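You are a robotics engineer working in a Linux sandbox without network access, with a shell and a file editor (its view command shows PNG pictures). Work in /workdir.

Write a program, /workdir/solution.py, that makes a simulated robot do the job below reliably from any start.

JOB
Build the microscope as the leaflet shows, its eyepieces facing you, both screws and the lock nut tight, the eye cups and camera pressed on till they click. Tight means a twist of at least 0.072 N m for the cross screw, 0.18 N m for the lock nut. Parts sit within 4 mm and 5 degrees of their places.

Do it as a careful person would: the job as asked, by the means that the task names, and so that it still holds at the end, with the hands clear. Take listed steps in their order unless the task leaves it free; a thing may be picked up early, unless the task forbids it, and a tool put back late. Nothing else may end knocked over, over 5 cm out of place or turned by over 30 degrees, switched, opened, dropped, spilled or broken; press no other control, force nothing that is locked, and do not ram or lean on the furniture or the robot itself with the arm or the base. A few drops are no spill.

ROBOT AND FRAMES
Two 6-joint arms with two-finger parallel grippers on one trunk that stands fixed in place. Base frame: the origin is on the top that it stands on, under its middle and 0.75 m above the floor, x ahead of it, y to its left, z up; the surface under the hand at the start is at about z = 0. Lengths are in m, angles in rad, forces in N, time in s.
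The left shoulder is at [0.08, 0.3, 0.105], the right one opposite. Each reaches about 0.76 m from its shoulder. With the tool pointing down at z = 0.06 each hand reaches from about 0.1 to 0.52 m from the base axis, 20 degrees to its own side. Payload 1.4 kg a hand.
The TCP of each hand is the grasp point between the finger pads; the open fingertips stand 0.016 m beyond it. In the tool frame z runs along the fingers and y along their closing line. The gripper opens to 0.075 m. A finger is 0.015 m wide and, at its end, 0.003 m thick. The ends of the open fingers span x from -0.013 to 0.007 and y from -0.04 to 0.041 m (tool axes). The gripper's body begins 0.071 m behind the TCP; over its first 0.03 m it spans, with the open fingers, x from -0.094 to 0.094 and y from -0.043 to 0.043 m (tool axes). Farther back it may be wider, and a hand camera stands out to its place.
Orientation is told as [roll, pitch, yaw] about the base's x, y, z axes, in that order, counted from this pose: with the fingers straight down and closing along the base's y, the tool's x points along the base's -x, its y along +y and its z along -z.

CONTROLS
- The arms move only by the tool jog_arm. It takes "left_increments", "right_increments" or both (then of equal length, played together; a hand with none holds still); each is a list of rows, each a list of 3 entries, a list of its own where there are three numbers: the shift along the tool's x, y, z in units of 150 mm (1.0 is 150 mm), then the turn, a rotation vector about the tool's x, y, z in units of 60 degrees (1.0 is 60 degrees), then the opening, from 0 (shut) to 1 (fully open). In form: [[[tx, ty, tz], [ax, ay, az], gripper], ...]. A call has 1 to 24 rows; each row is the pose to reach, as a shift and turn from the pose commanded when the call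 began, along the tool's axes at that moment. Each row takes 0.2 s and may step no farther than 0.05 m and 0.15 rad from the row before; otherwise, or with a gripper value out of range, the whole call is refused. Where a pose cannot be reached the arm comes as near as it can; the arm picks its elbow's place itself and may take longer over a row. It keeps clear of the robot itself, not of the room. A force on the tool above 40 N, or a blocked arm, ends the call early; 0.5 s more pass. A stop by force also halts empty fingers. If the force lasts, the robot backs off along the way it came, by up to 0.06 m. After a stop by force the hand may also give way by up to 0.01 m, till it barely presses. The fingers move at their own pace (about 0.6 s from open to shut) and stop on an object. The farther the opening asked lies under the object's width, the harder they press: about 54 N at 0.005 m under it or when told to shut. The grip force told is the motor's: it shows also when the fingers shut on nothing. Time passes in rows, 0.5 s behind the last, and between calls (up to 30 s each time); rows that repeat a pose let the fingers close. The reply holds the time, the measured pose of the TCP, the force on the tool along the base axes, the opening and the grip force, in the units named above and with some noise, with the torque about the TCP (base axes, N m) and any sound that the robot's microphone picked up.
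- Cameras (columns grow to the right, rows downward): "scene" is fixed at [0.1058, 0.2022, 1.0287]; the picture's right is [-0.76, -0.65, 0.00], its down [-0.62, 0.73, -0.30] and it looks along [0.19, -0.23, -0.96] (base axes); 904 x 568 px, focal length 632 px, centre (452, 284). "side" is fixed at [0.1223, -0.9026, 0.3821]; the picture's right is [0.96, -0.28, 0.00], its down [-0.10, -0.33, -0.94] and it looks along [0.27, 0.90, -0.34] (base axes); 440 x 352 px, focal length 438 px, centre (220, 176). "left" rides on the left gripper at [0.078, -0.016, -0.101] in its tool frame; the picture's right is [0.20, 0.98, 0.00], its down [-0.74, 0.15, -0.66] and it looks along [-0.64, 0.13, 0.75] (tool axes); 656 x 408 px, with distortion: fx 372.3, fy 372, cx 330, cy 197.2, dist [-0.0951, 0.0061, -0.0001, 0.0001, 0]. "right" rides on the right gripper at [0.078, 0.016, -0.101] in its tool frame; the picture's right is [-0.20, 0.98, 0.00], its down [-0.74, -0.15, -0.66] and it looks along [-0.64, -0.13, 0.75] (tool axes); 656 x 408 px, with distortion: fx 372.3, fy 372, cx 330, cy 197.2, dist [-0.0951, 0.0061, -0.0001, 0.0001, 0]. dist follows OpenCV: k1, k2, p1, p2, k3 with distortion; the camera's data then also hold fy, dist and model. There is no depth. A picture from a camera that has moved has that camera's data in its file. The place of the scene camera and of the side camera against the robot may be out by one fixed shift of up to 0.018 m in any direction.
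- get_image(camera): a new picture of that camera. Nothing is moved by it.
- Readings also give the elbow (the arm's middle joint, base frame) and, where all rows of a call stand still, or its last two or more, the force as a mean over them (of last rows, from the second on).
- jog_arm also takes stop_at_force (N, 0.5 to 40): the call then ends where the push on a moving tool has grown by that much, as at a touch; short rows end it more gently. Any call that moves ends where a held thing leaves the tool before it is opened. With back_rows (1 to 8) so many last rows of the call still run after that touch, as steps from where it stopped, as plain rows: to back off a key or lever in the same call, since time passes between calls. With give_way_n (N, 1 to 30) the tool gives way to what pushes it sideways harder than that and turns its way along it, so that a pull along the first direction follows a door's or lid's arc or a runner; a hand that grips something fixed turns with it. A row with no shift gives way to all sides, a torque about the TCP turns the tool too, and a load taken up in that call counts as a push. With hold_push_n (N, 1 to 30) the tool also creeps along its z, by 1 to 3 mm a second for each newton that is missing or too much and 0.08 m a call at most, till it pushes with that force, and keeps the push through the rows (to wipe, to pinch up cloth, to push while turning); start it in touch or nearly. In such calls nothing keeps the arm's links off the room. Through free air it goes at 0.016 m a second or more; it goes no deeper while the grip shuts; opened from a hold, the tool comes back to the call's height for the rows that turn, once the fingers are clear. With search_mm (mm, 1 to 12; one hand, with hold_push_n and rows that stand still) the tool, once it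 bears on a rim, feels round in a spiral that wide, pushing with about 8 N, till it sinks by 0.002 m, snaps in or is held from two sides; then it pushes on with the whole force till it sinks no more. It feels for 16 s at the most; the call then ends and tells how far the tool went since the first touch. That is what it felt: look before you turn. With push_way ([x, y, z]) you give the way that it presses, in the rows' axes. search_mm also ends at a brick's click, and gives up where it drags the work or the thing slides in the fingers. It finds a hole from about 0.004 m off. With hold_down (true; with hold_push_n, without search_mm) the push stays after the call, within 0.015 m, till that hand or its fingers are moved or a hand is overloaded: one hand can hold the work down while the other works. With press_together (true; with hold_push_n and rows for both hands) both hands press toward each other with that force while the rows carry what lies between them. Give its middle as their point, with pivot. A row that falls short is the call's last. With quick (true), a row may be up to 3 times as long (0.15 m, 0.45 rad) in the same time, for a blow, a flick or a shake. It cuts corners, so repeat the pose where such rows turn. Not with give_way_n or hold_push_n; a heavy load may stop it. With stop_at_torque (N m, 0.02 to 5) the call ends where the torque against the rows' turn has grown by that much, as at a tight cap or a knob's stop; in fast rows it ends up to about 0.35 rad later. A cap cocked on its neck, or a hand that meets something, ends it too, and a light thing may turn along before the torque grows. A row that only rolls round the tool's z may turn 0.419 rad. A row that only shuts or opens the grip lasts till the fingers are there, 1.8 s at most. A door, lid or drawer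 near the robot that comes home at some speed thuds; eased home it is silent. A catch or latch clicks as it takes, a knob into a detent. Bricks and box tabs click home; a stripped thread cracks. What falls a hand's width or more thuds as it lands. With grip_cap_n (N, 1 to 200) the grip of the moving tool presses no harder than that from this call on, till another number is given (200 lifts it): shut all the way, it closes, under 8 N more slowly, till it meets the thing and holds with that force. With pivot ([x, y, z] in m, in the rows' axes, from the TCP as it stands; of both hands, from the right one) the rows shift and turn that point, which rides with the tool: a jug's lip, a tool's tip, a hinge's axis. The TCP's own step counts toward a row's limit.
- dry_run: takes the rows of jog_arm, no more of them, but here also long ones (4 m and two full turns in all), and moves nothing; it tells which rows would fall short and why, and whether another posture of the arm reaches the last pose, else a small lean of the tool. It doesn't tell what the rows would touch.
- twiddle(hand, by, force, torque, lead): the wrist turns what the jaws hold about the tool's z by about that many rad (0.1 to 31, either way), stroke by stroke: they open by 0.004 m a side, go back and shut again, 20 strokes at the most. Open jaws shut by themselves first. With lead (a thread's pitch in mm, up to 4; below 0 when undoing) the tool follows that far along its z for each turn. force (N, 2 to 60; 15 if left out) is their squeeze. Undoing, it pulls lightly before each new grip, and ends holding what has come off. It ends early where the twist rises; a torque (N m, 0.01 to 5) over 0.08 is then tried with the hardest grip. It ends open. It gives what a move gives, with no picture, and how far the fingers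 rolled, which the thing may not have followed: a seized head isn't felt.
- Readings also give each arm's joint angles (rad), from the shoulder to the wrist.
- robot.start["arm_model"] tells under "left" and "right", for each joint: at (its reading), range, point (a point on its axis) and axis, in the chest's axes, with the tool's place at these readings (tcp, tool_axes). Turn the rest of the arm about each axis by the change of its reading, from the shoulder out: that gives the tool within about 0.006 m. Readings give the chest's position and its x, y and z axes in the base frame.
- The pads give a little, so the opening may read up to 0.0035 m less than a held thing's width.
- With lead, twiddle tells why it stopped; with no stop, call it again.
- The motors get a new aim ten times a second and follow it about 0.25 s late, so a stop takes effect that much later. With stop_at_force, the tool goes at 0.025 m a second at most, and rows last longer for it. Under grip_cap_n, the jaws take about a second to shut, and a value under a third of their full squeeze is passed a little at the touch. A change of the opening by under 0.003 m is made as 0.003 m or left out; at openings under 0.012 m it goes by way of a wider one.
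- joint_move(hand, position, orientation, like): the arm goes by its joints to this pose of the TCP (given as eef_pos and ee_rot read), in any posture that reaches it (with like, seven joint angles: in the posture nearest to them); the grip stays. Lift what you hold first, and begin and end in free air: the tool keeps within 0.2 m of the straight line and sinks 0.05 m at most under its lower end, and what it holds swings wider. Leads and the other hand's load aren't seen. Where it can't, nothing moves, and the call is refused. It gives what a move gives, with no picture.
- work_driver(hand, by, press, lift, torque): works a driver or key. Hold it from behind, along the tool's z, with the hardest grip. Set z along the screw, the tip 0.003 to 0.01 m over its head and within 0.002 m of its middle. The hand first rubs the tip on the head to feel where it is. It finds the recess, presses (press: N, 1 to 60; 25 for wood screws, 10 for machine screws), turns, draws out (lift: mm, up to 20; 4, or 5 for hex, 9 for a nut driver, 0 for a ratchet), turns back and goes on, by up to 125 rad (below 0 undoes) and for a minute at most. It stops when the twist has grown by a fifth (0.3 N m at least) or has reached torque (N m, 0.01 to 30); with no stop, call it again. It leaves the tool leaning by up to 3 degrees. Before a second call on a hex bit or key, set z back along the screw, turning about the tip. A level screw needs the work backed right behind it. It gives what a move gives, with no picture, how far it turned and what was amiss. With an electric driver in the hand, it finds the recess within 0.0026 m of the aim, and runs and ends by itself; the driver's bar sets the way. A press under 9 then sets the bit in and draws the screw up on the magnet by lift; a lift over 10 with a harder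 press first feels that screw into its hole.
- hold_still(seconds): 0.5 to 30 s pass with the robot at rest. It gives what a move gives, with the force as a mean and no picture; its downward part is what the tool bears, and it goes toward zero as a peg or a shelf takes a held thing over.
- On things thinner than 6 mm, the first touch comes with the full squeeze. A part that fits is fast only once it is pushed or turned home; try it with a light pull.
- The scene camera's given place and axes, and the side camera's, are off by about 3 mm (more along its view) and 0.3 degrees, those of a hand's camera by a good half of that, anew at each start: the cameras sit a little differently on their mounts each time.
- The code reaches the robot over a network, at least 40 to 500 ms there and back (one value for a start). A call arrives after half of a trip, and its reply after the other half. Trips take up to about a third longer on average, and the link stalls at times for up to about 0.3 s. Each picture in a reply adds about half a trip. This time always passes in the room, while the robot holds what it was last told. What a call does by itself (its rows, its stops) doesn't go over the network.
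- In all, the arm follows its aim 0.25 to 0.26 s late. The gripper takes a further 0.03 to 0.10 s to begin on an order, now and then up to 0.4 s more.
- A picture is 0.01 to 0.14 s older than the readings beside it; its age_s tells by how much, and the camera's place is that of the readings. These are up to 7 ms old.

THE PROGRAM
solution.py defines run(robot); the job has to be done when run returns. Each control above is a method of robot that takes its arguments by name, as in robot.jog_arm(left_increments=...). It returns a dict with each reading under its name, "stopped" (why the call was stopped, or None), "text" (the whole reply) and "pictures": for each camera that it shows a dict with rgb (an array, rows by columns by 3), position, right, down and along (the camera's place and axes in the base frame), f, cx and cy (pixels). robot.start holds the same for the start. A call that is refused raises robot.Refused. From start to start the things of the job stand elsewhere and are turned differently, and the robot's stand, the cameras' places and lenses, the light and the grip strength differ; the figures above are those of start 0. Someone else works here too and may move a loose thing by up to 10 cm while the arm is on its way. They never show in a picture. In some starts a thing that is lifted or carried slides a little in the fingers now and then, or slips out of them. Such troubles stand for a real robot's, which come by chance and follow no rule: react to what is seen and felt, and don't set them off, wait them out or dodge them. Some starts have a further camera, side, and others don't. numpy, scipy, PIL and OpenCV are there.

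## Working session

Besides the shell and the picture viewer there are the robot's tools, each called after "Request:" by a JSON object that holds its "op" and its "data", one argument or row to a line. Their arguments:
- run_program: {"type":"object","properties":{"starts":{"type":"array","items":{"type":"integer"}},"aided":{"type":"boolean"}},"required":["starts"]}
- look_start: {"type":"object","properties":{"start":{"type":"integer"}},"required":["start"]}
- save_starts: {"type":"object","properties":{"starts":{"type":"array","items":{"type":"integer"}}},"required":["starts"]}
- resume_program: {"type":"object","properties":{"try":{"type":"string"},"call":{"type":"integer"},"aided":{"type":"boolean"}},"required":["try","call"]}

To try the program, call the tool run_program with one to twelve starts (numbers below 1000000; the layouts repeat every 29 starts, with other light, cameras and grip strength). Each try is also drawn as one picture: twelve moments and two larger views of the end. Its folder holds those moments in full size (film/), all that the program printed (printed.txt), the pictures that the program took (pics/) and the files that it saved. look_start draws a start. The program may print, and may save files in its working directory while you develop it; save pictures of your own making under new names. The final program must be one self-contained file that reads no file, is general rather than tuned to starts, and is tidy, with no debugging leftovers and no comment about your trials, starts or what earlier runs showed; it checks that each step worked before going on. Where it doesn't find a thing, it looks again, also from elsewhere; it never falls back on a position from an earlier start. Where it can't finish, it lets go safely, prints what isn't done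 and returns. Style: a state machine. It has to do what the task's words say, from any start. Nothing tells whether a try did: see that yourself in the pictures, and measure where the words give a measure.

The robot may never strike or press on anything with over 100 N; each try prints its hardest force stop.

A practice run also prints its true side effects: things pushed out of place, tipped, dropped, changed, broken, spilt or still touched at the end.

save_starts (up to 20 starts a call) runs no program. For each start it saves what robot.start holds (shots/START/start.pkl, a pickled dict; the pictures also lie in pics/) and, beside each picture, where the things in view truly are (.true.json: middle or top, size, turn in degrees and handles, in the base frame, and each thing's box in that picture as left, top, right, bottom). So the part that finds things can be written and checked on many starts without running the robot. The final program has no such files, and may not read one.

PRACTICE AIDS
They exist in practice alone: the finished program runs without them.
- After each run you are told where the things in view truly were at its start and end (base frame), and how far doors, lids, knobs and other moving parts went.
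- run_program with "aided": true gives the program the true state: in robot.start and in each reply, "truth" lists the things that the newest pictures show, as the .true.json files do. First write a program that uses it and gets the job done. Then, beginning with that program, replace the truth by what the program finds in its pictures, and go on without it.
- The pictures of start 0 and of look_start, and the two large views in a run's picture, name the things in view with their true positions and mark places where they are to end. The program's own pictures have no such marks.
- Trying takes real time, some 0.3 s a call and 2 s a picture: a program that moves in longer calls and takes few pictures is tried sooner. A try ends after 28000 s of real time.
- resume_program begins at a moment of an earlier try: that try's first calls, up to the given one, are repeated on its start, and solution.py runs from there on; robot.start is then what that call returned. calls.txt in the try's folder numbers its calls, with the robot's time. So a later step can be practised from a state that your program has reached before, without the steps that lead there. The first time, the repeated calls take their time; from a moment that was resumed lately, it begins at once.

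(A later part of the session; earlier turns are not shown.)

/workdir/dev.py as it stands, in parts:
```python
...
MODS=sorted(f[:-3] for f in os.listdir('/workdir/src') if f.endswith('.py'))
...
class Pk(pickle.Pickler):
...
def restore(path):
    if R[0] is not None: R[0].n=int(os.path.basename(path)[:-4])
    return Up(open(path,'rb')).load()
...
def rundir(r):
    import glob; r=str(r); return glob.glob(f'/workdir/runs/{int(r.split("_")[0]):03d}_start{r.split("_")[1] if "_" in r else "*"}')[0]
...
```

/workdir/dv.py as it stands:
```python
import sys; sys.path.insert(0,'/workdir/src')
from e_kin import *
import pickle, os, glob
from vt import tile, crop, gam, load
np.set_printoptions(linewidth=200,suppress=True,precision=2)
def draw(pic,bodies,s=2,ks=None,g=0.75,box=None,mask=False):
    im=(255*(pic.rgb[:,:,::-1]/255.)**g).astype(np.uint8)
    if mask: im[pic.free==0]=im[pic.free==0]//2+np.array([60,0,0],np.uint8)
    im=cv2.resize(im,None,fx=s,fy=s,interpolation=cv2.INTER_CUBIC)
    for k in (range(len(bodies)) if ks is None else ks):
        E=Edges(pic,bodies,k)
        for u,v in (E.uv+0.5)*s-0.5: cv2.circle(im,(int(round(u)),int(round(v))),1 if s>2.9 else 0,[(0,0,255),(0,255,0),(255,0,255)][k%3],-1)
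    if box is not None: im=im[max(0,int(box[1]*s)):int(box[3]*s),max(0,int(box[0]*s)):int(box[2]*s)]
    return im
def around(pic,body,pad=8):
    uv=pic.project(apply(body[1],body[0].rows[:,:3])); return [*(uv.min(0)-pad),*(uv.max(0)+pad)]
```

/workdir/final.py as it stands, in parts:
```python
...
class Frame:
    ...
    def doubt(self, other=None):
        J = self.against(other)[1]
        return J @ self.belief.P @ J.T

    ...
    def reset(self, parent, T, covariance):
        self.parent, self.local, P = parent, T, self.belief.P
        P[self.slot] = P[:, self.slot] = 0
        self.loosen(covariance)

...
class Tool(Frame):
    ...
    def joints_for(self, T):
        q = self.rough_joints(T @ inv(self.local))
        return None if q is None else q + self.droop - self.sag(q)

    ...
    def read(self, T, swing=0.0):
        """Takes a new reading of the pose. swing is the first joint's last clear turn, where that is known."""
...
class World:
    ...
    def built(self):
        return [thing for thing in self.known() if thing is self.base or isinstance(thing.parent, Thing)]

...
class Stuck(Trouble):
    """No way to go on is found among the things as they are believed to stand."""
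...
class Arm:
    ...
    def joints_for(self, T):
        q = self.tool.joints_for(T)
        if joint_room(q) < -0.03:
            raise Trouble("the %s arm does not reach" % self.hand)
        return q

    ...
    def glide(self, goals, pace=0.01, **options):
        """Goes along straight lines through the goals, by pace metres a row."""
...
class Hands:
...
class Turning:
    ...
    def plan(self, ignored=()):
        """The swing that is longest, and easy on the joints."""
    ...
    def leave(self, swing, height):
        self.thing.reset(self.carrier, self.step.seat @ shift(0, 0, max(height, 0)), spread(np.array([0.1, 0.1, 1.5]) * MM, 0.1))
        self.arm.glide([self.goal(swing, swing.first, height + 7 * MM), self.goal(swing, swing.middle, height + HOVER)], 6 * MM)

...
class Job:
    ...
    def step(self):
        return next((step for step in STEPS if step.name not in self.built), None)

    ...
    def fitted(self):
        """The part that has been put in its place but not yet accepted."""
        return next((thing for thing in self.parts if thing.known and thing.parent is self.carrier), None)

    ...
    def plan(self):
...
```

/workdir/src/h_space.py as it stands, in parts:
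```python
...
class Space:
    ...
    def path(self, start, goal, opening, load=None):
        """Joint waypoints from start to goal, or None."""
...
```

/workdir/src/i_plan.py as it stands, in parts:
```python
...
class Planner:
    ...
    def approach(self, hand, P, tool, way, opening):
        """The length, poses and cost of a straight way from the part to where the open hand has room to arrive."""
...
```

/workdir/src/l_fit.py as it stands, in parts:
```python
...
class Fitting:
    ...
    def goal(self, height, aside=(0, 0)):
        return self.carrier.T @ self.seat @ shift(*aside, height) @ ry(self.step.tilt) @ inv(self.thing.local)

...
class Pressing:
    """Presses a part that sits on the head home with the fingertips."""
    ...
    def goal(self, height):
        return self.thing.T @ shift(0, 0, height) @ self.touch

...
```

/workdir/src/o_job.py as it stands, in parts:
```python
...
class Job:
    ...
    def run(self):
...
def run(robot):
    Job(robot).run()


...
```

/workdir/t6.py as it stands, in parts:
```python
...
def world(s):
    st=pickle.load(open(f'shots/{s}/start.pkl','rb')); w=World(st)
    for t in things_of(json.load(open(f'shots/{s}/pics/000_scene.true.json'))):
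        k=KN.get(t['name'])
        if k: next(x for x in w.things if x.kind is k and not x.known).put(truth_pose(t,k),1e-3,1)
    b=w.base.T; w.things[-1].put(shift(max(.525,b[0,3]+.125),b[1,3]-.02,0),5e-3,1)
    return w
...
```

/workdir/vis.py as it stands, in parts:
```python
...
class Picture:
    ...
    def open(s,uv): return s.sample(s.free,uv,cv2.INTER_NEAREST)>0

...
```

```bash
cd /workdir; cat src/g_world.py; cat dev.py fixes.py t50.py
```

```text
from f_belief import *
# ---------------------------------------------------------------------------------------------
# The things on the table, followed from picture to picture.

HOVER = 17 * MM
SEEN, LIKELY, SURE = 0.45, 1.3, 1.55


def on_table(T, metres, degrees):
    """The covariance of a thing that rests on the table and may slide and turn there."""
    A = adjoint(inv(T) @ shift(T[0, 3], T[1, 3], 0))
    return A @ spread((metres, metres, 0.05 * MM), np.array([0.03, 0.03, degrees])) @ A.T


def loosely(shape, metres, degrees):
    """The covariance of a thing that may shift any way and turn about its middle."""
    A = adjoint(pose(shape.centre))
    return A @ spread(metres, degrees) @ A.T


class Thing(Frame):
    """A part or fixture.

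    grain is the finest pixel size at which its kind has been checked and worth the best match found then.
    play is how it may move in its seat, and rise the way by which it comes free."""

    def __init__(self, belief, kind):
        super().__init__(belief, None, np.eye(4), np.zeros((6, 6)))
        self.kind, self.shape, self.known, self.grain, self.worth = kind, kind.shape, False, math.inf, 0.0
        self.play, self.rise = np.zeros((6, 6)), UP * HOVER

    @property
    def loose(self):
        return self.parent is None and not any(getattr(other, "parent", None) is self for other in self.belief.members)

    @property
    def spins(self):
        return self.play[5, 5] > (2 * DEG) ** 2

    def spin(self):
        """The covariance of an unnoticed turn in its seat."""
        return np.diag(np.eye(6)[5] * self.play[5, 5])

    def put(self, T, metres, degrees):
        self.reset(None, T, on_table(T, metres, degrees if self.kind.folds or T[2, 2] < 0.9 else 0.1))
        self.known, self.rise = True, UP * HOVER

    def relabel(self, T):
        """Takes a pose that leaves the thing alike as its pose."""
        A, P = adjoint(inv(T) @ self.T), self.belief.P
        self.local = self.local @ inv(self.T) @ T
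        P[self.slot] = A @ P[self.slot]
        P[:, self.slot] = P[:, self.slot] @ A.T

    def nudged(self):
        """The covariance of an unnoticed push or slip."""
        if self.parent is None:
            return on_table(self.T, 5 * MM, 6 if self.kind.folds or self.T[2, 2] < 0.9 else 0.1)
        return loosely(self.shape, 3 * MM, np.array([4, 4, 6 if self.kind.folds else 0.1]))


class View:
    """A picture, the camera that took it, and how well each thing was seen in it."""

    def __init__(self, picture, camera):
        self.picture, self.camera = picture, camera
        self.quality, self.amount = {}, {}

    def shows(self, thing):
        return self.quality.get(thing, 0.0) > SEEN

    def lacks(self, thing, quality=SEEN):
        return thing in self.quality and self.amount[thing] > 20 and self.quality[thing] <= quality


ROBOT = [(STAND, np.eye(4))] + [(ARM_FOOT, shift(x, y, 0)) for x, y, _ in ROOT.values()]


def note(*words):
    pass


def desc(stance):
    return ""


class Table:
    """A map of where the table has been seen bare, where something unknown lies on it, and how smooth it has looked."""

    CELL, CORNER, SIZE, CLUTTER = 5 * MM, np.array([-0.06, -0.9]), (160, 300), 0.028

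    def __init__(self):
        self.points = np.c_[np.indices(self.SIZE).reshape(2, -1).T * self.CELL + self.CORNER, np.zeros(np.prod(self.SIZE))]
        self.bare, self.taken = np.zeros(self.SIZE, bool), np.zeros(self.SIZE, bool)
        self.room, self.smoothness = np.ones(self.SIZE), np.zeros(self.SIZE, int)

    def spacing(self, mask):
        return cv2.distanceTransform(mask.astype(np.uint8), cv2.DIST_L2, 5).clip(0, 200) * self.CELL

    def mark(self, bare, taken, marred, things):
        self.smoothness = np.clip(self.smoothness + np.where(marred, -2, bare).reshape(self.SIZE), -3, 1)
        named = np.zeros(self.SIZE, np.uint8)
        for thing in things:
            cells = (apply(thing.T, thing.kind.skin)[:, :2] - self.CORNER) / self.CELL
            cv2.fillConvexPoly(named, cv2.convexHull(np.round(cells[:, ::-1]).astype(np.int32)), 1)
        self.bare |= bare.reshape(self.SIZE)
        self.taken = (self.taken | taken.reshape(self.SIZE)) & (self.spacing(named == 0) > 0.02)
        self.room = self.spacing(self.bare | ~self.taken)

    def distances(self, points):
        """How far points are from the table and from the unknown things on it."""
        i, j = np.clip(np.round((points[:, :2] - self.CORNER) / self.CELL).astype(int), 0, np.array(self.SIZE) - 1).T
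        return np.minimum(points[:, 2], np.hypot(self.room[i, j], np.maximum(points[:, 2] - self.CLUTTER, 0)))

    def clear_points(self, radius):
        x, y, _ = self.points.T
        return self.points[(self.spacing(self.smoothness > 0).ravel() > radius) & (x > 0.05) & (x < 0.62)][::3]

    def shun(self, point):
        self.smoothness[(np.linalg.norm(self.points[:, :2] - point[:2], axis=1) < 0.02).reshape(self.SIZE)] = -3


class World:
    def __init__(self, start):
        self.belief = Belief()
        self.tools = {hand: Tool(self.belief, hand, inverse(hand, told_pose(start, hand))) for hand in HANDS}
        self.cameras = {hand: tool.camera for hand, tool in self.tools.items()}
        self.cameras["scene"] = Frame(self.belief, None, camera_pose(start["pictures"]["scene"]), spread(10 * MM, 0.5))
        self.things = [Thing(self.belief, kind) for kind in [BASE, *(step.kind for step in STEPS), BLOCK, LEAFLET, LEAFLET]]
        self.base, self.table, self.refused, self.clicked = self.things[0], Table(), [], False
        self.mirages = []
        self.rng = np.random.default_rng(0)
        self.blanks = {hand: Picture(start["pictures"][hand]) for hand in HANDS}

    def listen(self, reply):
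        self.clicked |= any(line.startswith("heard") and ("click" in line or "snap" in line) for line in reply["text"].splitlines())

    def refuses(self, hand, q):
        """Whether an attempt has failed at about these joint angles."""
        return any(hand == other and np.abs(q - p).max() < 0.2 for other, p in self.refused)

    def doubt_in(self, thing):
        """Gives up a thing's place. It will take a better match to find it there again."""
        thing.known = False
        self.mirages.append((thing.kind, thing.T[:3, 3]))

    def worth_needed(self, kind, T):
        count = sum(other is kind and norm(place - T[:3, 3]) < 0.02 for other, place in self.mirages)
        return min(LIKELY + count * (0.25 if kind is SCREW else 0.08), SURE)

    def doubtful(self):
        return [thing for thing in self.movable() if thing.worth < SURE]

    def known(self):
        return [thing for thing in self.things if thing.known]

    def movable(self):
        return [thing for thing in self.known() if thing.loose and thing.kind.grips]

    def built(self):
        return [thing for thing in self.known() if thing is self.base or isinstance(thing.parent, Thing)]

    def may_hold(self, place):
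        """Whether a place is near enough to the base for a part of its kit to lie there."""
        return abs(place[1] - self.base.T[1, 3]) < 0.52 if self.base.known else place[1] < 0.45

    def unknown_height(self):
        """How high the tallest part stands that has not been found."""
        return max([t.shape.high[2] for t in self.things[:-3] if not t.known], default=0.0)

    def hide_fingers(self, picture, hand, opening):
        for hull in finger_hulls(hand, opening):
            picture.cover(apply(inv(self.cameras[hand].local), hull), 4, picture.free)

    def blank(self, hand, opening):
        """A picture that only tells which part of a hand camera's view the fingers leave free."""
        picture = copy.copy(self.blanks[hand])
        picture.free = picture.free.copy()
        self.hide_fingers(picture, hand, opening)
        return picture

    def view(self, data, name):
        """Makes a view of a camera's picture, with the robot masked out."""
        picture, camera = Picture(data), self.cameras[name]
        back = inv(camera.T)
        for hand, tool in self.tools.items():
            if hand == name:
                self.hide_fingers(picture, hand, tool.width)
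            else:
                picture.cover_balls(moved(back, tool.balls(tool.q, tool.width)))
        return View(picture, camera)

    def fit(self, view, thing, extra=0.0):
        back = inv(view.camera.T)
        bodies = [(t.shape, t.T) for t in [thing] + [t for t in view.amount if t is not thing and t.known]] + ROBOT
        return Fit(view.picture, [(shape, back @ T) for shape, T in bodies], thing.doubt(view.camera) + extra)

    def observe(self, view, thing, steady=False):
        """Fits a thing to a view and corrects the belief by it. A steady thing is sought farther off only if it isn't seen."""
        best, tool = self.fit(view, thing), view.camera.parent
        view.amount[thing] = best.amount
        if best.amount < 6:
            return
        if best.solve().quality < (SEEN if steady else 0.7) and best.amount > 15 and not isinstance(thing.parent, Thing):
            wide = self.fit(view, thing, thing.nudged()).solve()
            moves = best.edges.jacobian(view.picture, best.guess) @ (wide.x - best.x)
            if wide.quality > max(best.quality + 0.15, 0.7 if steady else 0.55) and np.abs(moves).max() > 2.5:
                note("  nudged", thing.kind.name, best.quality, wide.quality, wide.x)
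                thing.loosen(thing.nudged())
                if tool and not any(view.shows(t) and t.parent is not tool for t in view.quality):
                    tool.loosen(6 * tool.wobble())
                best = wide
        view.quality[thing] = best.quality if best.misfit < 40 else 0.0
        if view.shows(thing):
            self.belief.observe(thing.against(view.camera)[1], *best.information())

    def seek(self, view, thing, poses, doubt):
        """Tries a thing that is seen badly at other poses against its parent."""
        local, found = thing.local, [(max(0.55, view.quality.get(thing, 0.0) + 0.15), None)]
        for thing.local in poses:
            fit = self.fit(view, thing, doubt)
            if fit.amount > 15:
                found.append((fit.solve().quality, thing.local @ nudge(fit.x)))
        quality, T = max(found, key=lambda f: f[0])
        thing.local = local if T is None else T
        note("  sought", thing.kind.name, view.quality.get(thing), max([f[0] for f in found[1:]], default=0), twist(inv(local) @ thing.local))
        if T is not None:
            thing.loosen(doubt)
            self.observe(view, thing)

    def follow(self, view, steady=None):
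        """Fits the known things to a view, the plainest first."""
        back = inv(view.camera.T)
        view.amount = {t: 0.0 for t in self.known() if view.picture.may_show(apply(back @ t.T, t.shape.centre), t.shape.radius)}
        amounts = {t: self.fit(view, t).amount * (3 if t.kind is BASE else 1) for t in view.amount if t.kind is not LEAFLET}
        for thing in sorted(amounts, key=lambda t: -amounts[t]):
            self.observe(view, thing, thing is steady)
        return view
# dev harness: call counting, checkpoints, overlays, truth
import sys,os,pickle,json,time,io
sys.path[:0]=['/workdir','/workdir/src']
import importlib
MODS=sorted(f[:-3] for f in os.listdir('/workdir/src') if f.endswith('.py'))
top=importlib.import_module(MODS[-1]); globals().update({k:v for k,v in vars(top).items() if not k.startswith('__')})
import dv
from t6 import KN,truth_pose,things_of,LEAF,desc
import resource
def fmt(x):
    if isinstance(x,np.ndarray):
        if x.shape==(6,): return '[%s|%s]'%(' '.join('%.1f'%(v*1e3) for v in x[:3]),' '.join('%.1f'%(v/DEG) for v in x[3:]))
        return '['+' '.join('%.3g'%v for v in x.ravel())+']'
    return '%.4g'%x if isinstance(x,float) else str(x)
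class Rob:
    def __init__(s,robot): s.r,s.n,s.start,s.Refused,s.t,s.truth=robot,0,robot.start,robot.Refused,0,None; s.log=open('log.txt','w')
    def __getattr__(s,k):
        def f(**kw):
            s.n+=1; r=getattr(s.r,k)(**kw); s.t=r.get('time_s',s.t)
            if 'truth' in r: s.truth=things_of(r['truth'])
            ex=[l for l in r.get('text','').split('\n') if not l.startswith(('time_s','left_','right_','chest','stops so far')) and 'joints allow' not in l and (k!='get_image' or 'heard' in l or 'snap' in l)]
            if ex: s.note('   !',' / '.join(ex)[:400])
            return r
        return f
    def note(s,*a): print(s.n,*map(fmt,a),file=s.log,flush=True)
R=[None]
def _note(*a): R[0].note(*a) if R[0] else print(*map(fmt,a))
for m in MODS:
    if hasattr(sys.modules[m],'note'): sys.modules[m].note=_note; sys.modules[m].desc=desc
note=_note
NAMED={}
for k,v in list(globals().items()):
    if isinstance(v,Kind):
        NAMED[k]=v; NAMED[k+'.s']=v.shape
        for i,g in enumerate(v.grips): NAMED[f'{k}.g{i}']=g
for i,st in enumerate(STEPS): NAMED[f'st{i}']=st
IDS={id(v):k for k,v in NAMED.items()}
class Pk(pickle.Pickler):
    def persistent_id(s,o): return 'robot' if isinstance(o,Rob) else 'blanks' if type(o) is dict and isinstance(o.get('right'),Picture) else IDS.get(id(o))
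class Up(pickle.Unpickler):
    def persistent_load(s,k): return R[0] if k=='robot' else World.blanks if k=='blanks' else NAMED[k]
World.blanks={h:Picture(pickle.load(open('/workdir/shots/1/start.pkl','rb'))['pictures'][h]) for h in HANDS}
def save(obj,tag):
    os.makedirs('ck',exist_ok=True); Pk(open(f'ck/{R[0].n}.pkl','wb')).dump(obj); note('== checkpoint',tag,'t=%.0f cpu=%.0f'%(R[0].t,time.process_time()))
def restore(path):
    if R[0] is not None: R[0].n=int(os.path.basename(path)[:-4])
    return Up(open(path,'rb')).load()
import zlib
_view,_follow=World.view,World.follow
def view(w,data,name):
    if R[0] is not None:
        f=io.BytesIO(); d=dict(data); d['rgb']=cv2.imencode('.png',np.asarray(d['rgb']))[1]; Pk(f).dump((w,d,name)); os.makedirs('o',exist_ok=True)
        open(f'o/{R[0].n or name}.z','wb').write(zlib.compress(f.getvalue(),1))
    return _view(w,data,name)
def brief(v): return ' '.join(f'{t.kind.name.split()[-1][:5]}:{v.amount[t]:.0f}/{q:.2f}' for t,q in v.quality.items())
def follow(w,v,*a,**k):
    _follow(w,v,*a,**k)
    if R[0] is not None: note('  look',brief(v))
    return v
World.view,World.follow=view,follow
def rundir(r):
    import glob; r=str(r); return glob.glob(f'/workdir/runs/{int(r.split("_")[0]):03d}_start{r.split("_")[1] if "_" in r else "*"}')[0]
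def replay(r,n):
    while str(n).isdigit() and int(n)>0 and not os.path.exists(f'{rundir(r)}/o/{n}.z'): n=int(n)-1
    w,d,name=Up(io.BytesIO(zlib.decompress(open(f'{rundir(r)}/o/{n}.z','rb').read()))).load(); d['rgb']=cv2.imdecode(d['rgb'],1)
    return w,d,name
def start(robot):
    R[0]=Rob(robot); return R[0]
def from_truth(w,truth):
    for t in truth:
        k=KN.get(t['name'])
        if k is None: continue
        T=truth_pose(t,k)
        if any(x.kind is k and norm(apply(x.T,k.shape.centre)-apply(T,k.shape.centre))<0.012 for x in w.known()): continue
        x=next((x for x in w.things if x.kind is k and not x.known),None)
        if x: x.put(T,1.5*MM,1.5 if k.folds or k is SCREW else .1)
import o_job,traceback
o_job.desc=desc
UPTO=[99]
def _ck(job):
    job.trouble=job.__dict__.get('trouble')
    save(job,'%s next=%s'%(job.step and job.step.name,job.state and job.state.__name__))
    if len(job.built)-1>=UPTO[0] or R[0].n>3000: job.state=None
o_job.checkpoint=_ck
def go(robot,resume=None,upto=99,fix=None):
    rob=start(robot); UPTO[0]=upto
    try:
        job=restore(f'/workdir/runs/{resume[0]}/ck/{resume[1]}.pkl') if resume else Job(rob)
        if fix: job=fix(job,rob) or job
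        job.run()
    except Exception: note(traceback.format_exc())
Lost.__reduce__=lambda s:(Lost,(s.thing,))
Arm.holding=0.0
World.clicked=False
Thing.rise=UP*HOVER
Thing.play=np.zeros((6,6))
Tool.slack=0.0
World.refused=[]
World.rng=np.random.default_rng(0)
if os.getcwd()=='/workdir' and os.path.exists('v/a.png'): os.remove('v/a.png')
from dev import *
def old(x,rob):
    H,built,st=x; J=Job.__new__(Job); J.hands,J.world,J.built,J.troubles,J.errands=H,H.world,built,0,0
    built['column'].reset(H.world.base,STEPS[3].seat.copy(),loosely(COLUMN.shape,.1*MM,.05))
    J.errand=Errand.__new__(Errand); J.errand.thing=st; J.state=J.turn
    st.reset(H.world.base,STEPS[4].seat@mm(0,0,5),loosely(SCREW.shape,.2*MM,.05))
    return J
def again(J,rob):
    J.state,J.troubles,J.errands,J.robot=J.plan,0,0,rob; J.__dict__.setdefault('tries',collections.Counter()); J.__dict__.setdefault('undone',[])
def head1(J,rob):
    again(J,rob); w=J.world
    h=next(t for t in w.things if t.kind is HEAD); h.local=h.local@mm(0,-6.5,0)
    J.built['zoom barrel'].local=STEPS[11].seat.copy()
def truthlog(rob):
    l0=Hands.look
    def look(H,*a,**k):
        v=l0(H,*a,**k); s=[f"{t['name']} {t['centre']} {t['yaw']} {t['tilt']}" for t in rob.truth or [] if any(x in t['name'] for x in('cup','camera','head')) and t['centre'][2]>0.2]
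        if s: note('   T',s)
        return v
    Hands.look=look
def head2(J,rob):
    head1(J,rob); truthlog(rob)
def cam1(J,rob):
    again(J,rob); truthlog(rob); J.tries.clear(); J.state=J.press
# offline plan of the whole job in a layout: t50.py starts...
from dev import *
import glob,json,sys
def full_world(s):
    st=pickle.load(open(f'shots/{s}/start.pkl','rb')); w=World(st)
    for s2 in (s,s+29):
        for f in glob.glob(f'shots/{s2}/pics/*.true.json'): from_truth(w,things_of(json.load(open(f))))
    for f in glob.glob('runs/*_start*/ck'):
        pass
    return w,st
if __name__=='__main__':
    for s in range(29):
        w,st=full_world(s); print(s,[t.kind.name for t in w.things if not t.known])
```

```bash
cd /workdir; cat src/f_belief.py | sed -n 1,190p; cat t38.py
```

```text
from e_kin import *
# ---------------------------------------------------------------------------------------------
# What is believed: one Kalman filter over the errors of the arms, the cameras and the parts.


class Belief:
    def __init__(self):
        self.P, self.members = np.zeros((0, 0)), []

    def enter(self, member, covariance):
        n = len(self.P)
        self.P = np.pad(self.P, (0, 6))
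        self.P[n:, n:] = covariance
        self.members.append(member)
        return slice(n, n + 6)

    def observe(self, J, H, b):
        """Takes in a measurement of J times the error, given as information H and b."""
        PJ = self.P @ J.T
        gain = np.linalg.inv(np.eye(len(H)) + H @ J @ PJ)
        error = PJ @ gain @ b
        self.P -= PJ @ gain @ H @ PJ.T
        self.P = (self.P + self.P.T) / 2
        for member in self.members:
            member.correct(error[member.slot])


class Numbers:
    """Six uncertain numbers."""

    def __init__(self, belief, values, deviations):
        self.x = np.array(values, float)
        self.slot = belief.enter(self, np.diag(np.square(deviations)))

    def correct(self, error):
        self.x += error


class Frame:
    """An uncertain pose, fixed to a parent or (with none) to the table."""

    def __init__(self, belief, parent, T, covariance):
        self.belief, self.parent, self.local = belief, parent, T
        self.slot = belief.enter(self, covariance)

    def correct(self, error):
        self.local = self.local @ nudge(error)

    @property
    def T(self):
        return self.local if self.parent is None else self.parent.T @ self.local

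    def sensitivity(self):
        """How the pose moves, in its own axes, with the filter's errors."""
        if self.parent is None:
            J = np.zeros((6, len(self.belief.P)))
        else:
            J = adjoint(inv(self.local)) @ self.parent.sensitivity()
        J[:, self.slot] += np.eye(6)
        return J

    def against(self, other):
        """The pose in the frame of other, and its sensitivity."""
        if other is None:
            return self.T, self.sensitivity()
        T = inv(other.T) @ self.T
        return T, self.sensitivity() - adjoint(inv(T)) @ other.sensitivity()

    def doubt(self, other=None):
        J = self.against(other)[1]
        return J @ self.belief.P @ J.T

    def attach(self, parent):
        self.local, J = self.against(parent)
        self.parent, P = parent, self.belief.P
        P[self.slot] = J @ P
        P[:, self.slot] = P @ J.T

    def loosen(self, covariance):
        self.belief.P[self.slot, self.slot] += covariance

    def reset(self, parent, T, covariance):
        self.parent, self.local, P = parent, T, self.belief.P
        P[self.slot] = P[:, self.slot] = 0
        self.loosen(covariance)

    def measure(self, other, error, covariance, axes=np.eye(6)):
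        """Takes in that the pose against other is off by error, along these of its own axes."""
        H = np.linalg.inv(covariance)
        self.belief.observe(axes @ self.against(other)[1], H, H @ error)


class Tool(Frame):
    """Where a hand truly is. Its own pose is the part of the error that changes with the posture."""

    PLAY = 0.12 * DEG

    def __init__(self, belief, hand, q):
        self.hand, self.q, self.width, self.load, self.slack = hand, q, 75 * MM, 0.0, 0.0
        self.root = Frame(belief, None, pose(ROOT[hand]), spread(4 * MM, 0.7))
        self.offsets = Numbers(belief, np.zeros(6), np.array([0.7, 0.7, 0.7, 2, 2, 2.5]) * DEG)
        self.give = Numbers(belief, np.array([0, 0.03, 0.02, 0.4, 0.55, 0.6]) * DEG,
                            np.array([0.01, 0.04, 0.06, 0.25, 0.3, 0.3]) * DEG)
        super().__init__(belief, None, np.eye(4), self.wobble())
        self.camera = Frame(belief, self, MOUNT[hand], spread(1.5 * MM, 0.25))

    def wobble(self, degrees=(0.05, 0.04, 0.04, 0.08, 0.09, 0.08), metres=0.2 * MM):
        J = joint_motions(self.hand, self.q) * degrees * DEG
        return J @ J.T + spread(metres, 0.0)

    def torques(self, q):
        """What the weights turn the joints with."""
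        torques = np.zeros(6)
        _, upper, fore, wrist, palm, tool = links(self.hand, q)
        masses = ((1.47, upper, (0, 0, 0.13), 2), (0.98, fore, (0, 0, 0.13), 3), (0.47, wrist, (0, 0, 0.04), 4),
                  (0.4, palm, (0, 0, 0), 5), (0.7, tool, (-0.035, 0, -0.087), 6), (self.load, tool, (0, 0, 0), 6))
        places = np.array([T[:3, 3] for T in (upper, upper, fore, wrist, palm, palm)])
        axes = np.array([(0, 0, 1), upper[:3, 1], fore[:3, 1], wrist[:3, 1], -palm[:3, 0], palm[:3, 2]])
        for mass, T, centre, n in masses:
            lever = apply(T, centre) - places[:n]
            torques[:n] += 9.81 * mass * (lever[:, 0] * axes[:n, 1] - lever[:, 1] * axes[:n, 0])
        return torques

    def sag(self, q):
        """How far the links lie off their motors, by weight and by the play in the gears."""
        torques = self.torques(q)
        return self.give.x * torques + self.PLAY * np.tanh(torques / 0.1) + (self.slack, 0, 0, 0, 0, 0)

    def true_joints(self, q):
        return q + self.offsets.x + self.sag(q)

    def at(self, q):
        return self.root.T @ pose(-ROOT[self.hand]) @ forward(self.hand, self.true_joints(q)) @ self.local

    def frames(self, q):
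        """About where the links are at these readings."""
        place = self.root.local @ pose(-ROOT[self.hand])
        return [place @ T for T in links(self.hand, q + self.offsets.x + self.droop)]

    def balls(self, q, opening):
        frames = self.frames(q)
        return np.vstack([moved(frames[5], hand_balls(self.hand, opening)), arm_balls(frames)])

    def rough_joints(self, T):
        """About the readings at which the hand has this pose, or None."""
        q = inverse(self.hand, pose(ROOT[self.hand]) @ inv(self.root.local) @ T)
        return None if q is None else q - self.offsets.x - self.droop

    def joints_for(self, T):
        q = self.rough_joints(T @ inv(self.local))
        return None if q is None else q + self.droop - self.sag(q)

    def leading(self, q, point, force):
        """How far the command must lead the soft joints for a point of the tool to push with a force."""
        force = forward(self.hand, q)[:3, :3].T @ force
        return joint_motions(self.hand, q).T @ np.r_[force, np.cross(point, force)] * (1 / STIFFNESS + self.give.x)

    @property
    def droop(self):
        return self.give.x * (0, 4, 4, 0.5, 0, 0) + self.PLAY * np.array([0, 1, 1, 1, 0, 0])

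    @property
    def T(self):
        return self.at(self.q)

    def sensitivity(self):
        J = adjoint(inv(self.T) @ self.root.T) @ self.root.sensitivity()
        J[:, self.offsets.slot] = joint_motions(self.hand, self.true_joints(self.q))
        J[:, self.give.slot] = J[:, self.offsets.slot] * self.torques(self.q)
        J[:, self.slot] = np.eye(6)
        return J

    def read(self, T, swing=0.0):
        """Takes a new reading of the pose. swing is the first joint's last clear turn, where that is known."""
        q = inverse(self.hand, T)
        if q is None:
            return
        swing = swing or q[0] - self.q[0]
        kept, P = math.exp(-norm(q - self.q) / 0.5), self.belief.P
        self.q, self.local = q, nudge(kept * twist(self.local))
        slack, self.slack = self.slack, float(np.clip(self.slack - swing, -self.PLAY, self.PLAY))
        P[self.slot] *= kept
        P[:, self.slot] *= kept
        self.loosen((1 - kept ** 2) * self.wobble() + self.wobble(np.eye(6)[0] * 0.2 * abs(slack - self.slack) / DEG, 0))
# first steps with the base unturned
from dev import *
from t6 import world
for s in map(int,sys.argv[1:]):
    w=world(s); print('start',s,w.base.T[:2,3],yaw_of(w.base.T)/DEG)
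    for t in w.things[1:-2]: t.known=False
    built={'base':w.base}
    class H: world=w
    for step,t in list(zip(STEPS,w.things[1:]))[:6]:
        P=Planner(w,t); seat=built[step.carrier].T@step.seat
        F=P.fittings('right',seat,step,P.grips); FL=P.fittings('left',seat,step,P.grips)
        t.put(seat,1e-3,1); t.attach(built[step.carrier]); built[step.name]=t
        sw=step.thread and Turning(H,step,w.base,t).plan()
        print(f'  {step.name:12s} {len(F):3d}',' | '.join(desc(f) for f in F[:2]),' L:',*[desc(f) for f in FL[:1]], sw and (sw.hand,round(sw.size/DEG),round(sw.lean/DEG)))
```

```bash
cd /workdir; cat > t50.py <<'EOF'
# offline whole-job plan with an ideal robot from a survey checkpoint: t50.py 63_29 ...
from dev import *
import dev,glob,sys,o_job,k_hands,l_fit,m_turn,n_base,j_arm
LOG=[]
def nt(*a):
    if a[0] in('errand','TROUBLE','facing','swing','pressing','straighten'): LOG.append(' '.join(map(fmt,a)))
for m in MODS:
    if hasattr(sys.modules[m],'note'): sys.modules[m].note=nt
class All(dict):
    def get(s,k,d=None): return 1.0
class FV:
    quality=All(); amount=All()
    def shows(s,t): return True
    def lacks(s,t,q=0): return False
def play(a,goals,**o):
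    a.aim=a.told=goals[-1] if len(goals) else a.aim; a.tool.read(a.told); a.reply=dict(a.reply,stopped=None); return True
def grip(a,opening,cap=None,then=(),**o):
    a.opening=opening; a.tool.width=max(opening,W[0]-1.5*MM if opening<W[0] else 0); a.play([a.aim,*then]); return a.tool.width
W=[0]
_seize=Hands.seize
def seize(H,t,st): W[0]=st.grip.width; return _seize(H,t,st)
_travel=Arm.travel
def travel(a,q,opening=None,floor=0.0):
    _travel(a,q,opening,floor)
    if not a.held: a.tool.width=a.opening
Arm.play,Arm.grip,Hands.seize,Arm.travel=play,grip,seize,travel
Hands.look=lambda H,*a,**k: FV()
Hands.vouches=lambda H,v,t: True
Hands.look_round=lambda H: None
Hands.find=lambda H,*a: None
def insert(F):
    a,s=F.arm,F.step; F.world.clicked=False
    a.travel(a.joints_for(F.goal(s.depth+HOVER))); a.glide([F.goal(s.short)])
Fitting.insert=insert
def trun(T,again):
    sw=T.plan(); LOG.append('turn %s %.0f'%(sw.hand,sw.size/DEG))
    if sw.size<10*DEG: raise Stuck('no room to turn')
    T.arm=T.hands.use(sw.hand); T.approach(sw,0.0); T.leave(sw,0.0)
Turning.run=trun
def push(P,aside): P.hands.world.clicked=True; return aside
Pressing.push=push
def ck(job):
    if job.state==job.accept and job.step.spins: job.fitted.reset(job.carrier,job.step.seat.copy(),np.eye(6)*1e-8)
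    if job.trouble and job.state in(job.recover,job.give_up) and not hasattr(job,'saved'):
        job.saved=1; os.makedirs('off/ck',exist_ok=True); Pk(open(f'off/ck/{job.tag}.pkl','wb')).dump(job)
o_job.checkpoint=ck
def ex(H,t,step,skipped=0):
    if step.spins: t.reset(t.parent,step.seat.copy(),np.eye(6)*1e-8)
    for b in H.world.built():
        if b.parent and b.doubt(b.parent)[5,5]>1e-3: b.reset(b.parent,b.local,np.eye(6)*1e-8)
    return 1.0
Hands.examine=ex
def first(r):
    ns=sorted(int(os.path.basename(f)[:-4]) for f in glob.glob(rundir(r)+'/ck/*.pkl')); return restore(f'{rundir(r)}/ck/{ns[0]}.pkl')
ALL=[f'59_{s}' for s in (6,8,9,10,11,12,13,14)]+[f'63_{s}' for s in (29,30,31,32,33,34,36,44,45,46,47)]+[f'64_{s}' for s in range(48,58)]
if __name__=='__main__':
    v='-v' in sys.argv; args=[a for a in sys.argv[1:] if a!='-v']
    for r in ALL[0::2] if args==['a'] else ALL[1::2] if args==['b'] else args:
        J=first(r); J.tag=int(r.split('_')[1]); LOG.clear(); t0=time.process_time()
        class RR: Refused=KeyError
        J.robot=RR
        miss=[t.kind.name for t in J.world.things[:-3] if not t.known]
        J.run(); er=[l for l in LOG if l.startswith('errand')]
        print(r,'layout',J.tag%29,'built',len(J.built)-1,'errands',len(er),'missing',miss,'cpu %.0f'%(time.process_time()-t0),[l for l in LOG if l.startswith('turn')],flush=True)
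        for l in LOG:
            if v or l.startswith('TROUBLE'): print('    ',l[:200],flush=True)
EOF
time python3 t50.py 63_31 -v
```

```text
Stopped because there is no way to get at the right eye cup.
Not done: the right eye cup, the camera tube, the camera.
63_31 layout 2 built 16 errands 23 missing [] cpu 64 ['turn left 68', 'turn right 48', 'turn right 116']
     errand left clip stage clip True r c0.6 l0 w12 h156 z20 r c1.4 l0 w12 h-174 z20 b0.9 [0.357 -0.111]
     errand right clip stage clip True r c0.5 l10 w12 h-87^ z20 r c1.3 l10 w12 h-63^ z20 b0.7 [0.356 -0.203]
     errand column column False r c0.6 l57 w24 h0 z82 r c0.6 l57 w24 h60 z82 [0.32 -0.005]
     errand column column True r c0.7 l27 w20 h-30^ z86 r c1.2 l27 w20 h90^ z86 b0.4 [0.423 -0.157]
     swing 68 68
     errand left screw screw False r c0.5 l83.5 w9 h-42 z14 r c0.8 l83.5 w9 h-41 z14 [0.2 -0.105]
     swing 68 68
     errand left screw screw True r c0.7 l51 w9 h-60^ z23 r c2.4 l51 w9 h-45 z23 b1.3 [0.423 -0.125]
     turn left 68
     swing 8 68
     errand right screw zoom barrel False r c0.3 l33 w58 h0 z82 r c0.5 l33 w58 h-15 z82 [0.615 -0.44]
     swing 48 48
     errand right screw screw False r c0.5 l83.5 w9 h58 z14 r c0.6 l83.5 w9 h0 z14 [0.19 -0.16]
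     swing 48 48
     errand right screw screw True r c0.9 l45 w9 h-0 z23 r c2.2 l45 w9 h90^ z23 b1.4 [0.422 -0.189]
     turn right 48
     errand long spacer long spacer True r c0.5 l57 w36 h21 z62 r c3.8 l57 w36 h-0 z62 b3.1 [0.423 -0.157]
     straighten left clip [0.0 0.0 0.0|0.0 0.0 0.0] False
     errand ring lamp ring lamp False r c0.5 l0 w36 h6 z22 r c0.6 l0 w36 h0 z22 [0.235 0.07]
     errand ring lamp ring lamp True r c0.7 l45 w36 h-0 z19 r c2.7 l45 w36 h-0 z19 b2.0 [0.423 -0.157]
     errand short spacer short spacer False r c0.5 l33 w32 h85 z20 r c0.5 l33 w32 h60 z20 [0.34 0.01]
     errand short spacer short spacer True r c0.6 l27 w36 h-30 z21 r c2.2 l27 w36 h-0 z21 b1.4 [0.423 -0.157]
     errand focus arm focus arm True r c0.4 l33 w66 h103 z30 r c1.6 l33 w66 h-0 z30 b1.2 [0.423 -0.157]
     swing 116 116
     errand lock nut lock nut True r c0.6 l27 w32 h60 z19 r c1.7 l27 w32 h15 z19 b1.2 [0.423 -0.157]
     turn right 116
     errand zoom barrel zoom barrel False r c0.4 l39 w58 h-15 z82 r c0.3 l39 w58 h45 z82 [0.33 0]
     errand zoom barrel zoom barrel True r c0.6 l64 w58 h-15^ z82 r c1.1 l64 w58 h-30^ z82 b0.5 [0.332 -0.157]
     errand binocular head binocular head False r c0.3 l27 w56 h-13 z32 r c0.5 l27 w56 h30 z32 [0.169 -0.44]
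     errand binocular head binocular head True r c0.7 l45 w56 h30 z31 r c1.5 l45 w56 h-0 z31 b1.1 [0.333 -0.157]
     errand left eyepiece eyepiece True r c0.3 l10 w28 h-15 z40 r c1.2 l10 w28 h11 z40 b0.6 [0.303 -0.126]
     errand right eyepiece eyepiece True r c0.4 l10 w28 h180^ z40 r c1.1 l10 w28 h13 z40 b0.5 [0.303 -0.188]
     errand left eye cup eye cup True r c0.5 l10 w34 h-105^ z19 r c1.1 l10 w34 h13 z19 b0.5 [0.278 -0.125]
     pressing r c0.6 l20 w34 h16 z18 0.4602
     TROUBLE there is no way to get at the right eye cup
     TROUBLE there is no way to get at the right eye cup
     TROUBLE there is no way to get at the right eye cup
real	1m3.875s
user	1m3.871s
sys	0m0.040s
```

```bash
cd /workdir; export OMP_NUM_THREADS=1; (python3 t50.py a > oa.txt 2>&1 &) ; (python3 t50.py b > ob.txt 2>&1 &); sleep 570; cat oa.txt ob.txt | cut -c1-170
```

```text
The microscope is built.
59_6 layout 6 built 19 errands 25 missing [] cpu 58 ['turn left 76', 'turn right 48', 'turn right 116']
Stopped because there is no way to get at the camera.
Not done: the camera.
59_9 layout 9 built 18 errands 25 missing [] cpu 66 ['turn left 80', 'turn right 48', 'turn right 116']
     TROUBLE there is no way to get at the camera
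     TROUBLE there is no way to get at the camera
     TROUBLE there is no way to get at the camera
The microscope is built.
59_11 layout 11 built 19 errands 25 missing [] cpu 45 ['turn right 48', 'turn right 40', 'turn right 116']
The microscope is built.
59_13 layout 13 built 19 errands 25 missing [] cpu 55 ['turn left 60', 'turn right 24', 'turn right 116']
Stopped because there is no way to get at the camera.
Not done: the camera.
63_29 layout 0 built 18 errands 26 missing [] cpu 63 ['turn left 84', 'turn right 24', 'turn right 116']
     TROUBLE there is no way to get at the camera
     TROUBLE there is no way to get at the camera
     TROUBLE there is no way to get at the camera
Stopped because there is no way to get at the right eye cup.
Not done: the right eye cup, the camera tube, the camera.
63_31 layout 2 built 16 errands 23 missing [] cpu 57 ['turn left 68', 'turn right 48', 'turn right 116']
     TROUBLE there is no way to get at the right eye cup
     TROUBLE there is no way to get at the right eye cup
     TROUBLE there is no way to get at the right eye cup
The microscope is built.
63_33 layout 4 built 19 errands 27 missing [] cpu 55 ['turn left 72', 'turn right 76', 'turn right 116']
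The microscope is built.
63_36 layout 7 built 19 errands 28 missing [] cpu 49 ['turn right 48', 'turn right 12', 'turn right 116']
     TROUBLE the left arm does not reach
Stopped because there is no way to get at the ring lamp.
Not done: the ring lamp, the short spacer, the focus arm, the lock nut, the zoom barrel, the binocular head, the left eyepiece, the right eyepiece, the left eye cup, the 
63_45 layout 16 built 7 errands 10 missing [] cpu 36 ['turn left 72', 'turn right 72']
     TROUBLE there is no way to get at the ring lamp
     TROUBLE there is no way to get at the ring lamp
     TROUBLE there is no way to get at the ring lamp
The microscope is built.
63_47 layout 18 built 19 errands 26 missing [] cpu 46 ['turn right 40', 'turn right 28', 'turn right 116']
The microscope is built.
59_8 layout 8 built 19 errands 26 missing [] cpu 60 ['turn left 84', 'turn right 48', 'turn right 116']
Stopped because there is no way to get at the short spacer.
Not done: the short spacer, the focus arm, the lock nut, the zoom barrel, the binocular head, the left eyepiece, the right eyepiece, the left eye cup, the right eye cup, 
59_10 layout 10 built 8 errands 10 missing [] cpu 22 ['turn right 28', 'turn right 32']
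     TROUBLE there is no way to get at the short spacer
     TROUBLE there is no way to get at the short spacer
     TROUBLE there is no way to get at the short spacer
Stopped because there is no way to get at the right eye cup.
Not done: the right eye cup, the camera tube, the camera.
59_12 layout 12 built 16 errands 20 missing [] cpu 39 ['turn right 52', 'turn right 48', 'turn right 116']
     TROUBLE there is no way to get at the right eye cup
     TROUBLE there is no way to get at the right eye cup
     TROUBLE there is no way to get at the right eye cup
Stopped because there is no way to get at the right clip.
Not done: the right clip, the column, the left screw, the right screw, the long spacer, the ring lamp, the short spacer, the focus arm, the lock nut, the zoom barrel, the
59_14 layout 14 built 2 errands 1 missing [] cpu 10 []
     TROUBLE there is no way to get at the right clip
     TROUBLE there is no way to get at the right clip
     TROUBLE there is no way to get at the right clip
The microscope is built.
63_30 layout 1 built 19 errands 24 missing [] cpu 37 ['turn right 48', 'turn right 28', 'turn right 116']
Stopped because there is no way to get at the right eye cup.
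Not done: the right eye cup, the camera tube, the camera.
63_32 layout 3 built 16 errands 21 missing [] cpu 41 ['turn right 40', 'turn right 28', 'turn right 116']
     TROUBLE there is no way to get at the right eye cup
     TROUBLE there is no way to get at the right eye cup
     TROUBLE there is no way to get at the right eye cup
Stopped because there is no way to get at the left clip.
Not done: the left clip, the right clip, the column, the left screw, the right screw, the long spacer, the ring lamp, the short spacer, the focus arm, the lock nut, the z
63_34 layout 5 built 1 errands 0 missing [] cpu 11 []
     TROUBLE there is no way to get at the left clip
     TROUBLE there is no way to get at the left clip
     TROUBLE there is no way to get at the left clip
Stopped because there is no way to get at the right eye cup.
Not done: the right eye cup, the camera tube, the camera.
63_44 layout 15 built 16 errands 19 missing [] cpu 36 ['turn right 52', 'turn right 28', 'turn right 116']
     TROUBLE there is no way to get at the right eye cup
     TROUBLE there is no way to get at the right eye cup
     TROUBLE there is no way to get at the right eye cup
Stopped because there is no way to get at the left eye cup.
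Not done: the left eye cup, the right eye cup, the camera tube, the camera.
63_46 layout 17 built 15 errands 21 missing [] cpu 53 ['turn right 68', 'turn right 28', 'turn right 116']
     TROUBLE there is no way to get at the left eye cup
     TROUBLE there is no way to get at the left eye cup
     TROUBLE there is no way to get at the left eye cup
Stopped because there is no way to get at the right eyepiece.
Not done: the right eyepiece, the left eye cup, the right eye cup, the camera tube, the camera.
64_48 layout 19 built 14 errands 19 missing [] cpu 40 ['turn right 68', 'turn right 28', 'turn right 116']
     TROUBLE there is no way to get at the right eyepiece
     TROUBLE there is no way to get at the right eyepiece
     TROUBLE there is no way to get at the right eyepiece
Stopped because there is no way to get at the right clip.
Not done: the right clip, the column, the left screw, the right screw, the long spacer, the ring lamp, the short spacer, the focus arm, the lock nut, the zoom barrel, the
64_50 layout 21 built 2 errands 1 missing [] cpu 7 []
     TROUBLE there is no way to get at the right clip
     TROUBLE there is no way to get at the right clip
     TROUBLE there is no way to get at the right clip
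The microscope is built.
64_52 layout 23 built 19 errands 28 missing [] cpu 59 ['turn right 56', 'turn right 24', 'turn right 116']
Stopped because there is no way to get at the ring lamp.
Not done: the ring lamp, the short spacer, the focus arm, the lock nut, the zoom barrel, the binocular head, the left eyepiece, the right eyepiece, the left eye cup, the 
64_54 layout 25 built 7 errands 11 missing [] cpu 43 ['turn left 64', 'turn right 80']
     TROUBLE there is no way to get at the ring lamp
     TROUBLE there is no way to get at the ring lamp
     TROUBLE there is no way to get at the ring lamp
Stopped because there is no way to get at the short spacer.
Not done: the short spacer, the focus arm, the lock nut, the zoom barrel, the binocular head, the left eyepiece, the right eyepiece, the left eye cup, the right eye cup, 
64_56 layout 27 built 8 errands 12 missing [] cpu 30 ['turn right 32', 'turn right 32']
     TROUBLE there is no way to get at the short spacer
     TROUBLE there is no way to get at the short spacer
     TROUBLE there is no way to get at the short spacer
```

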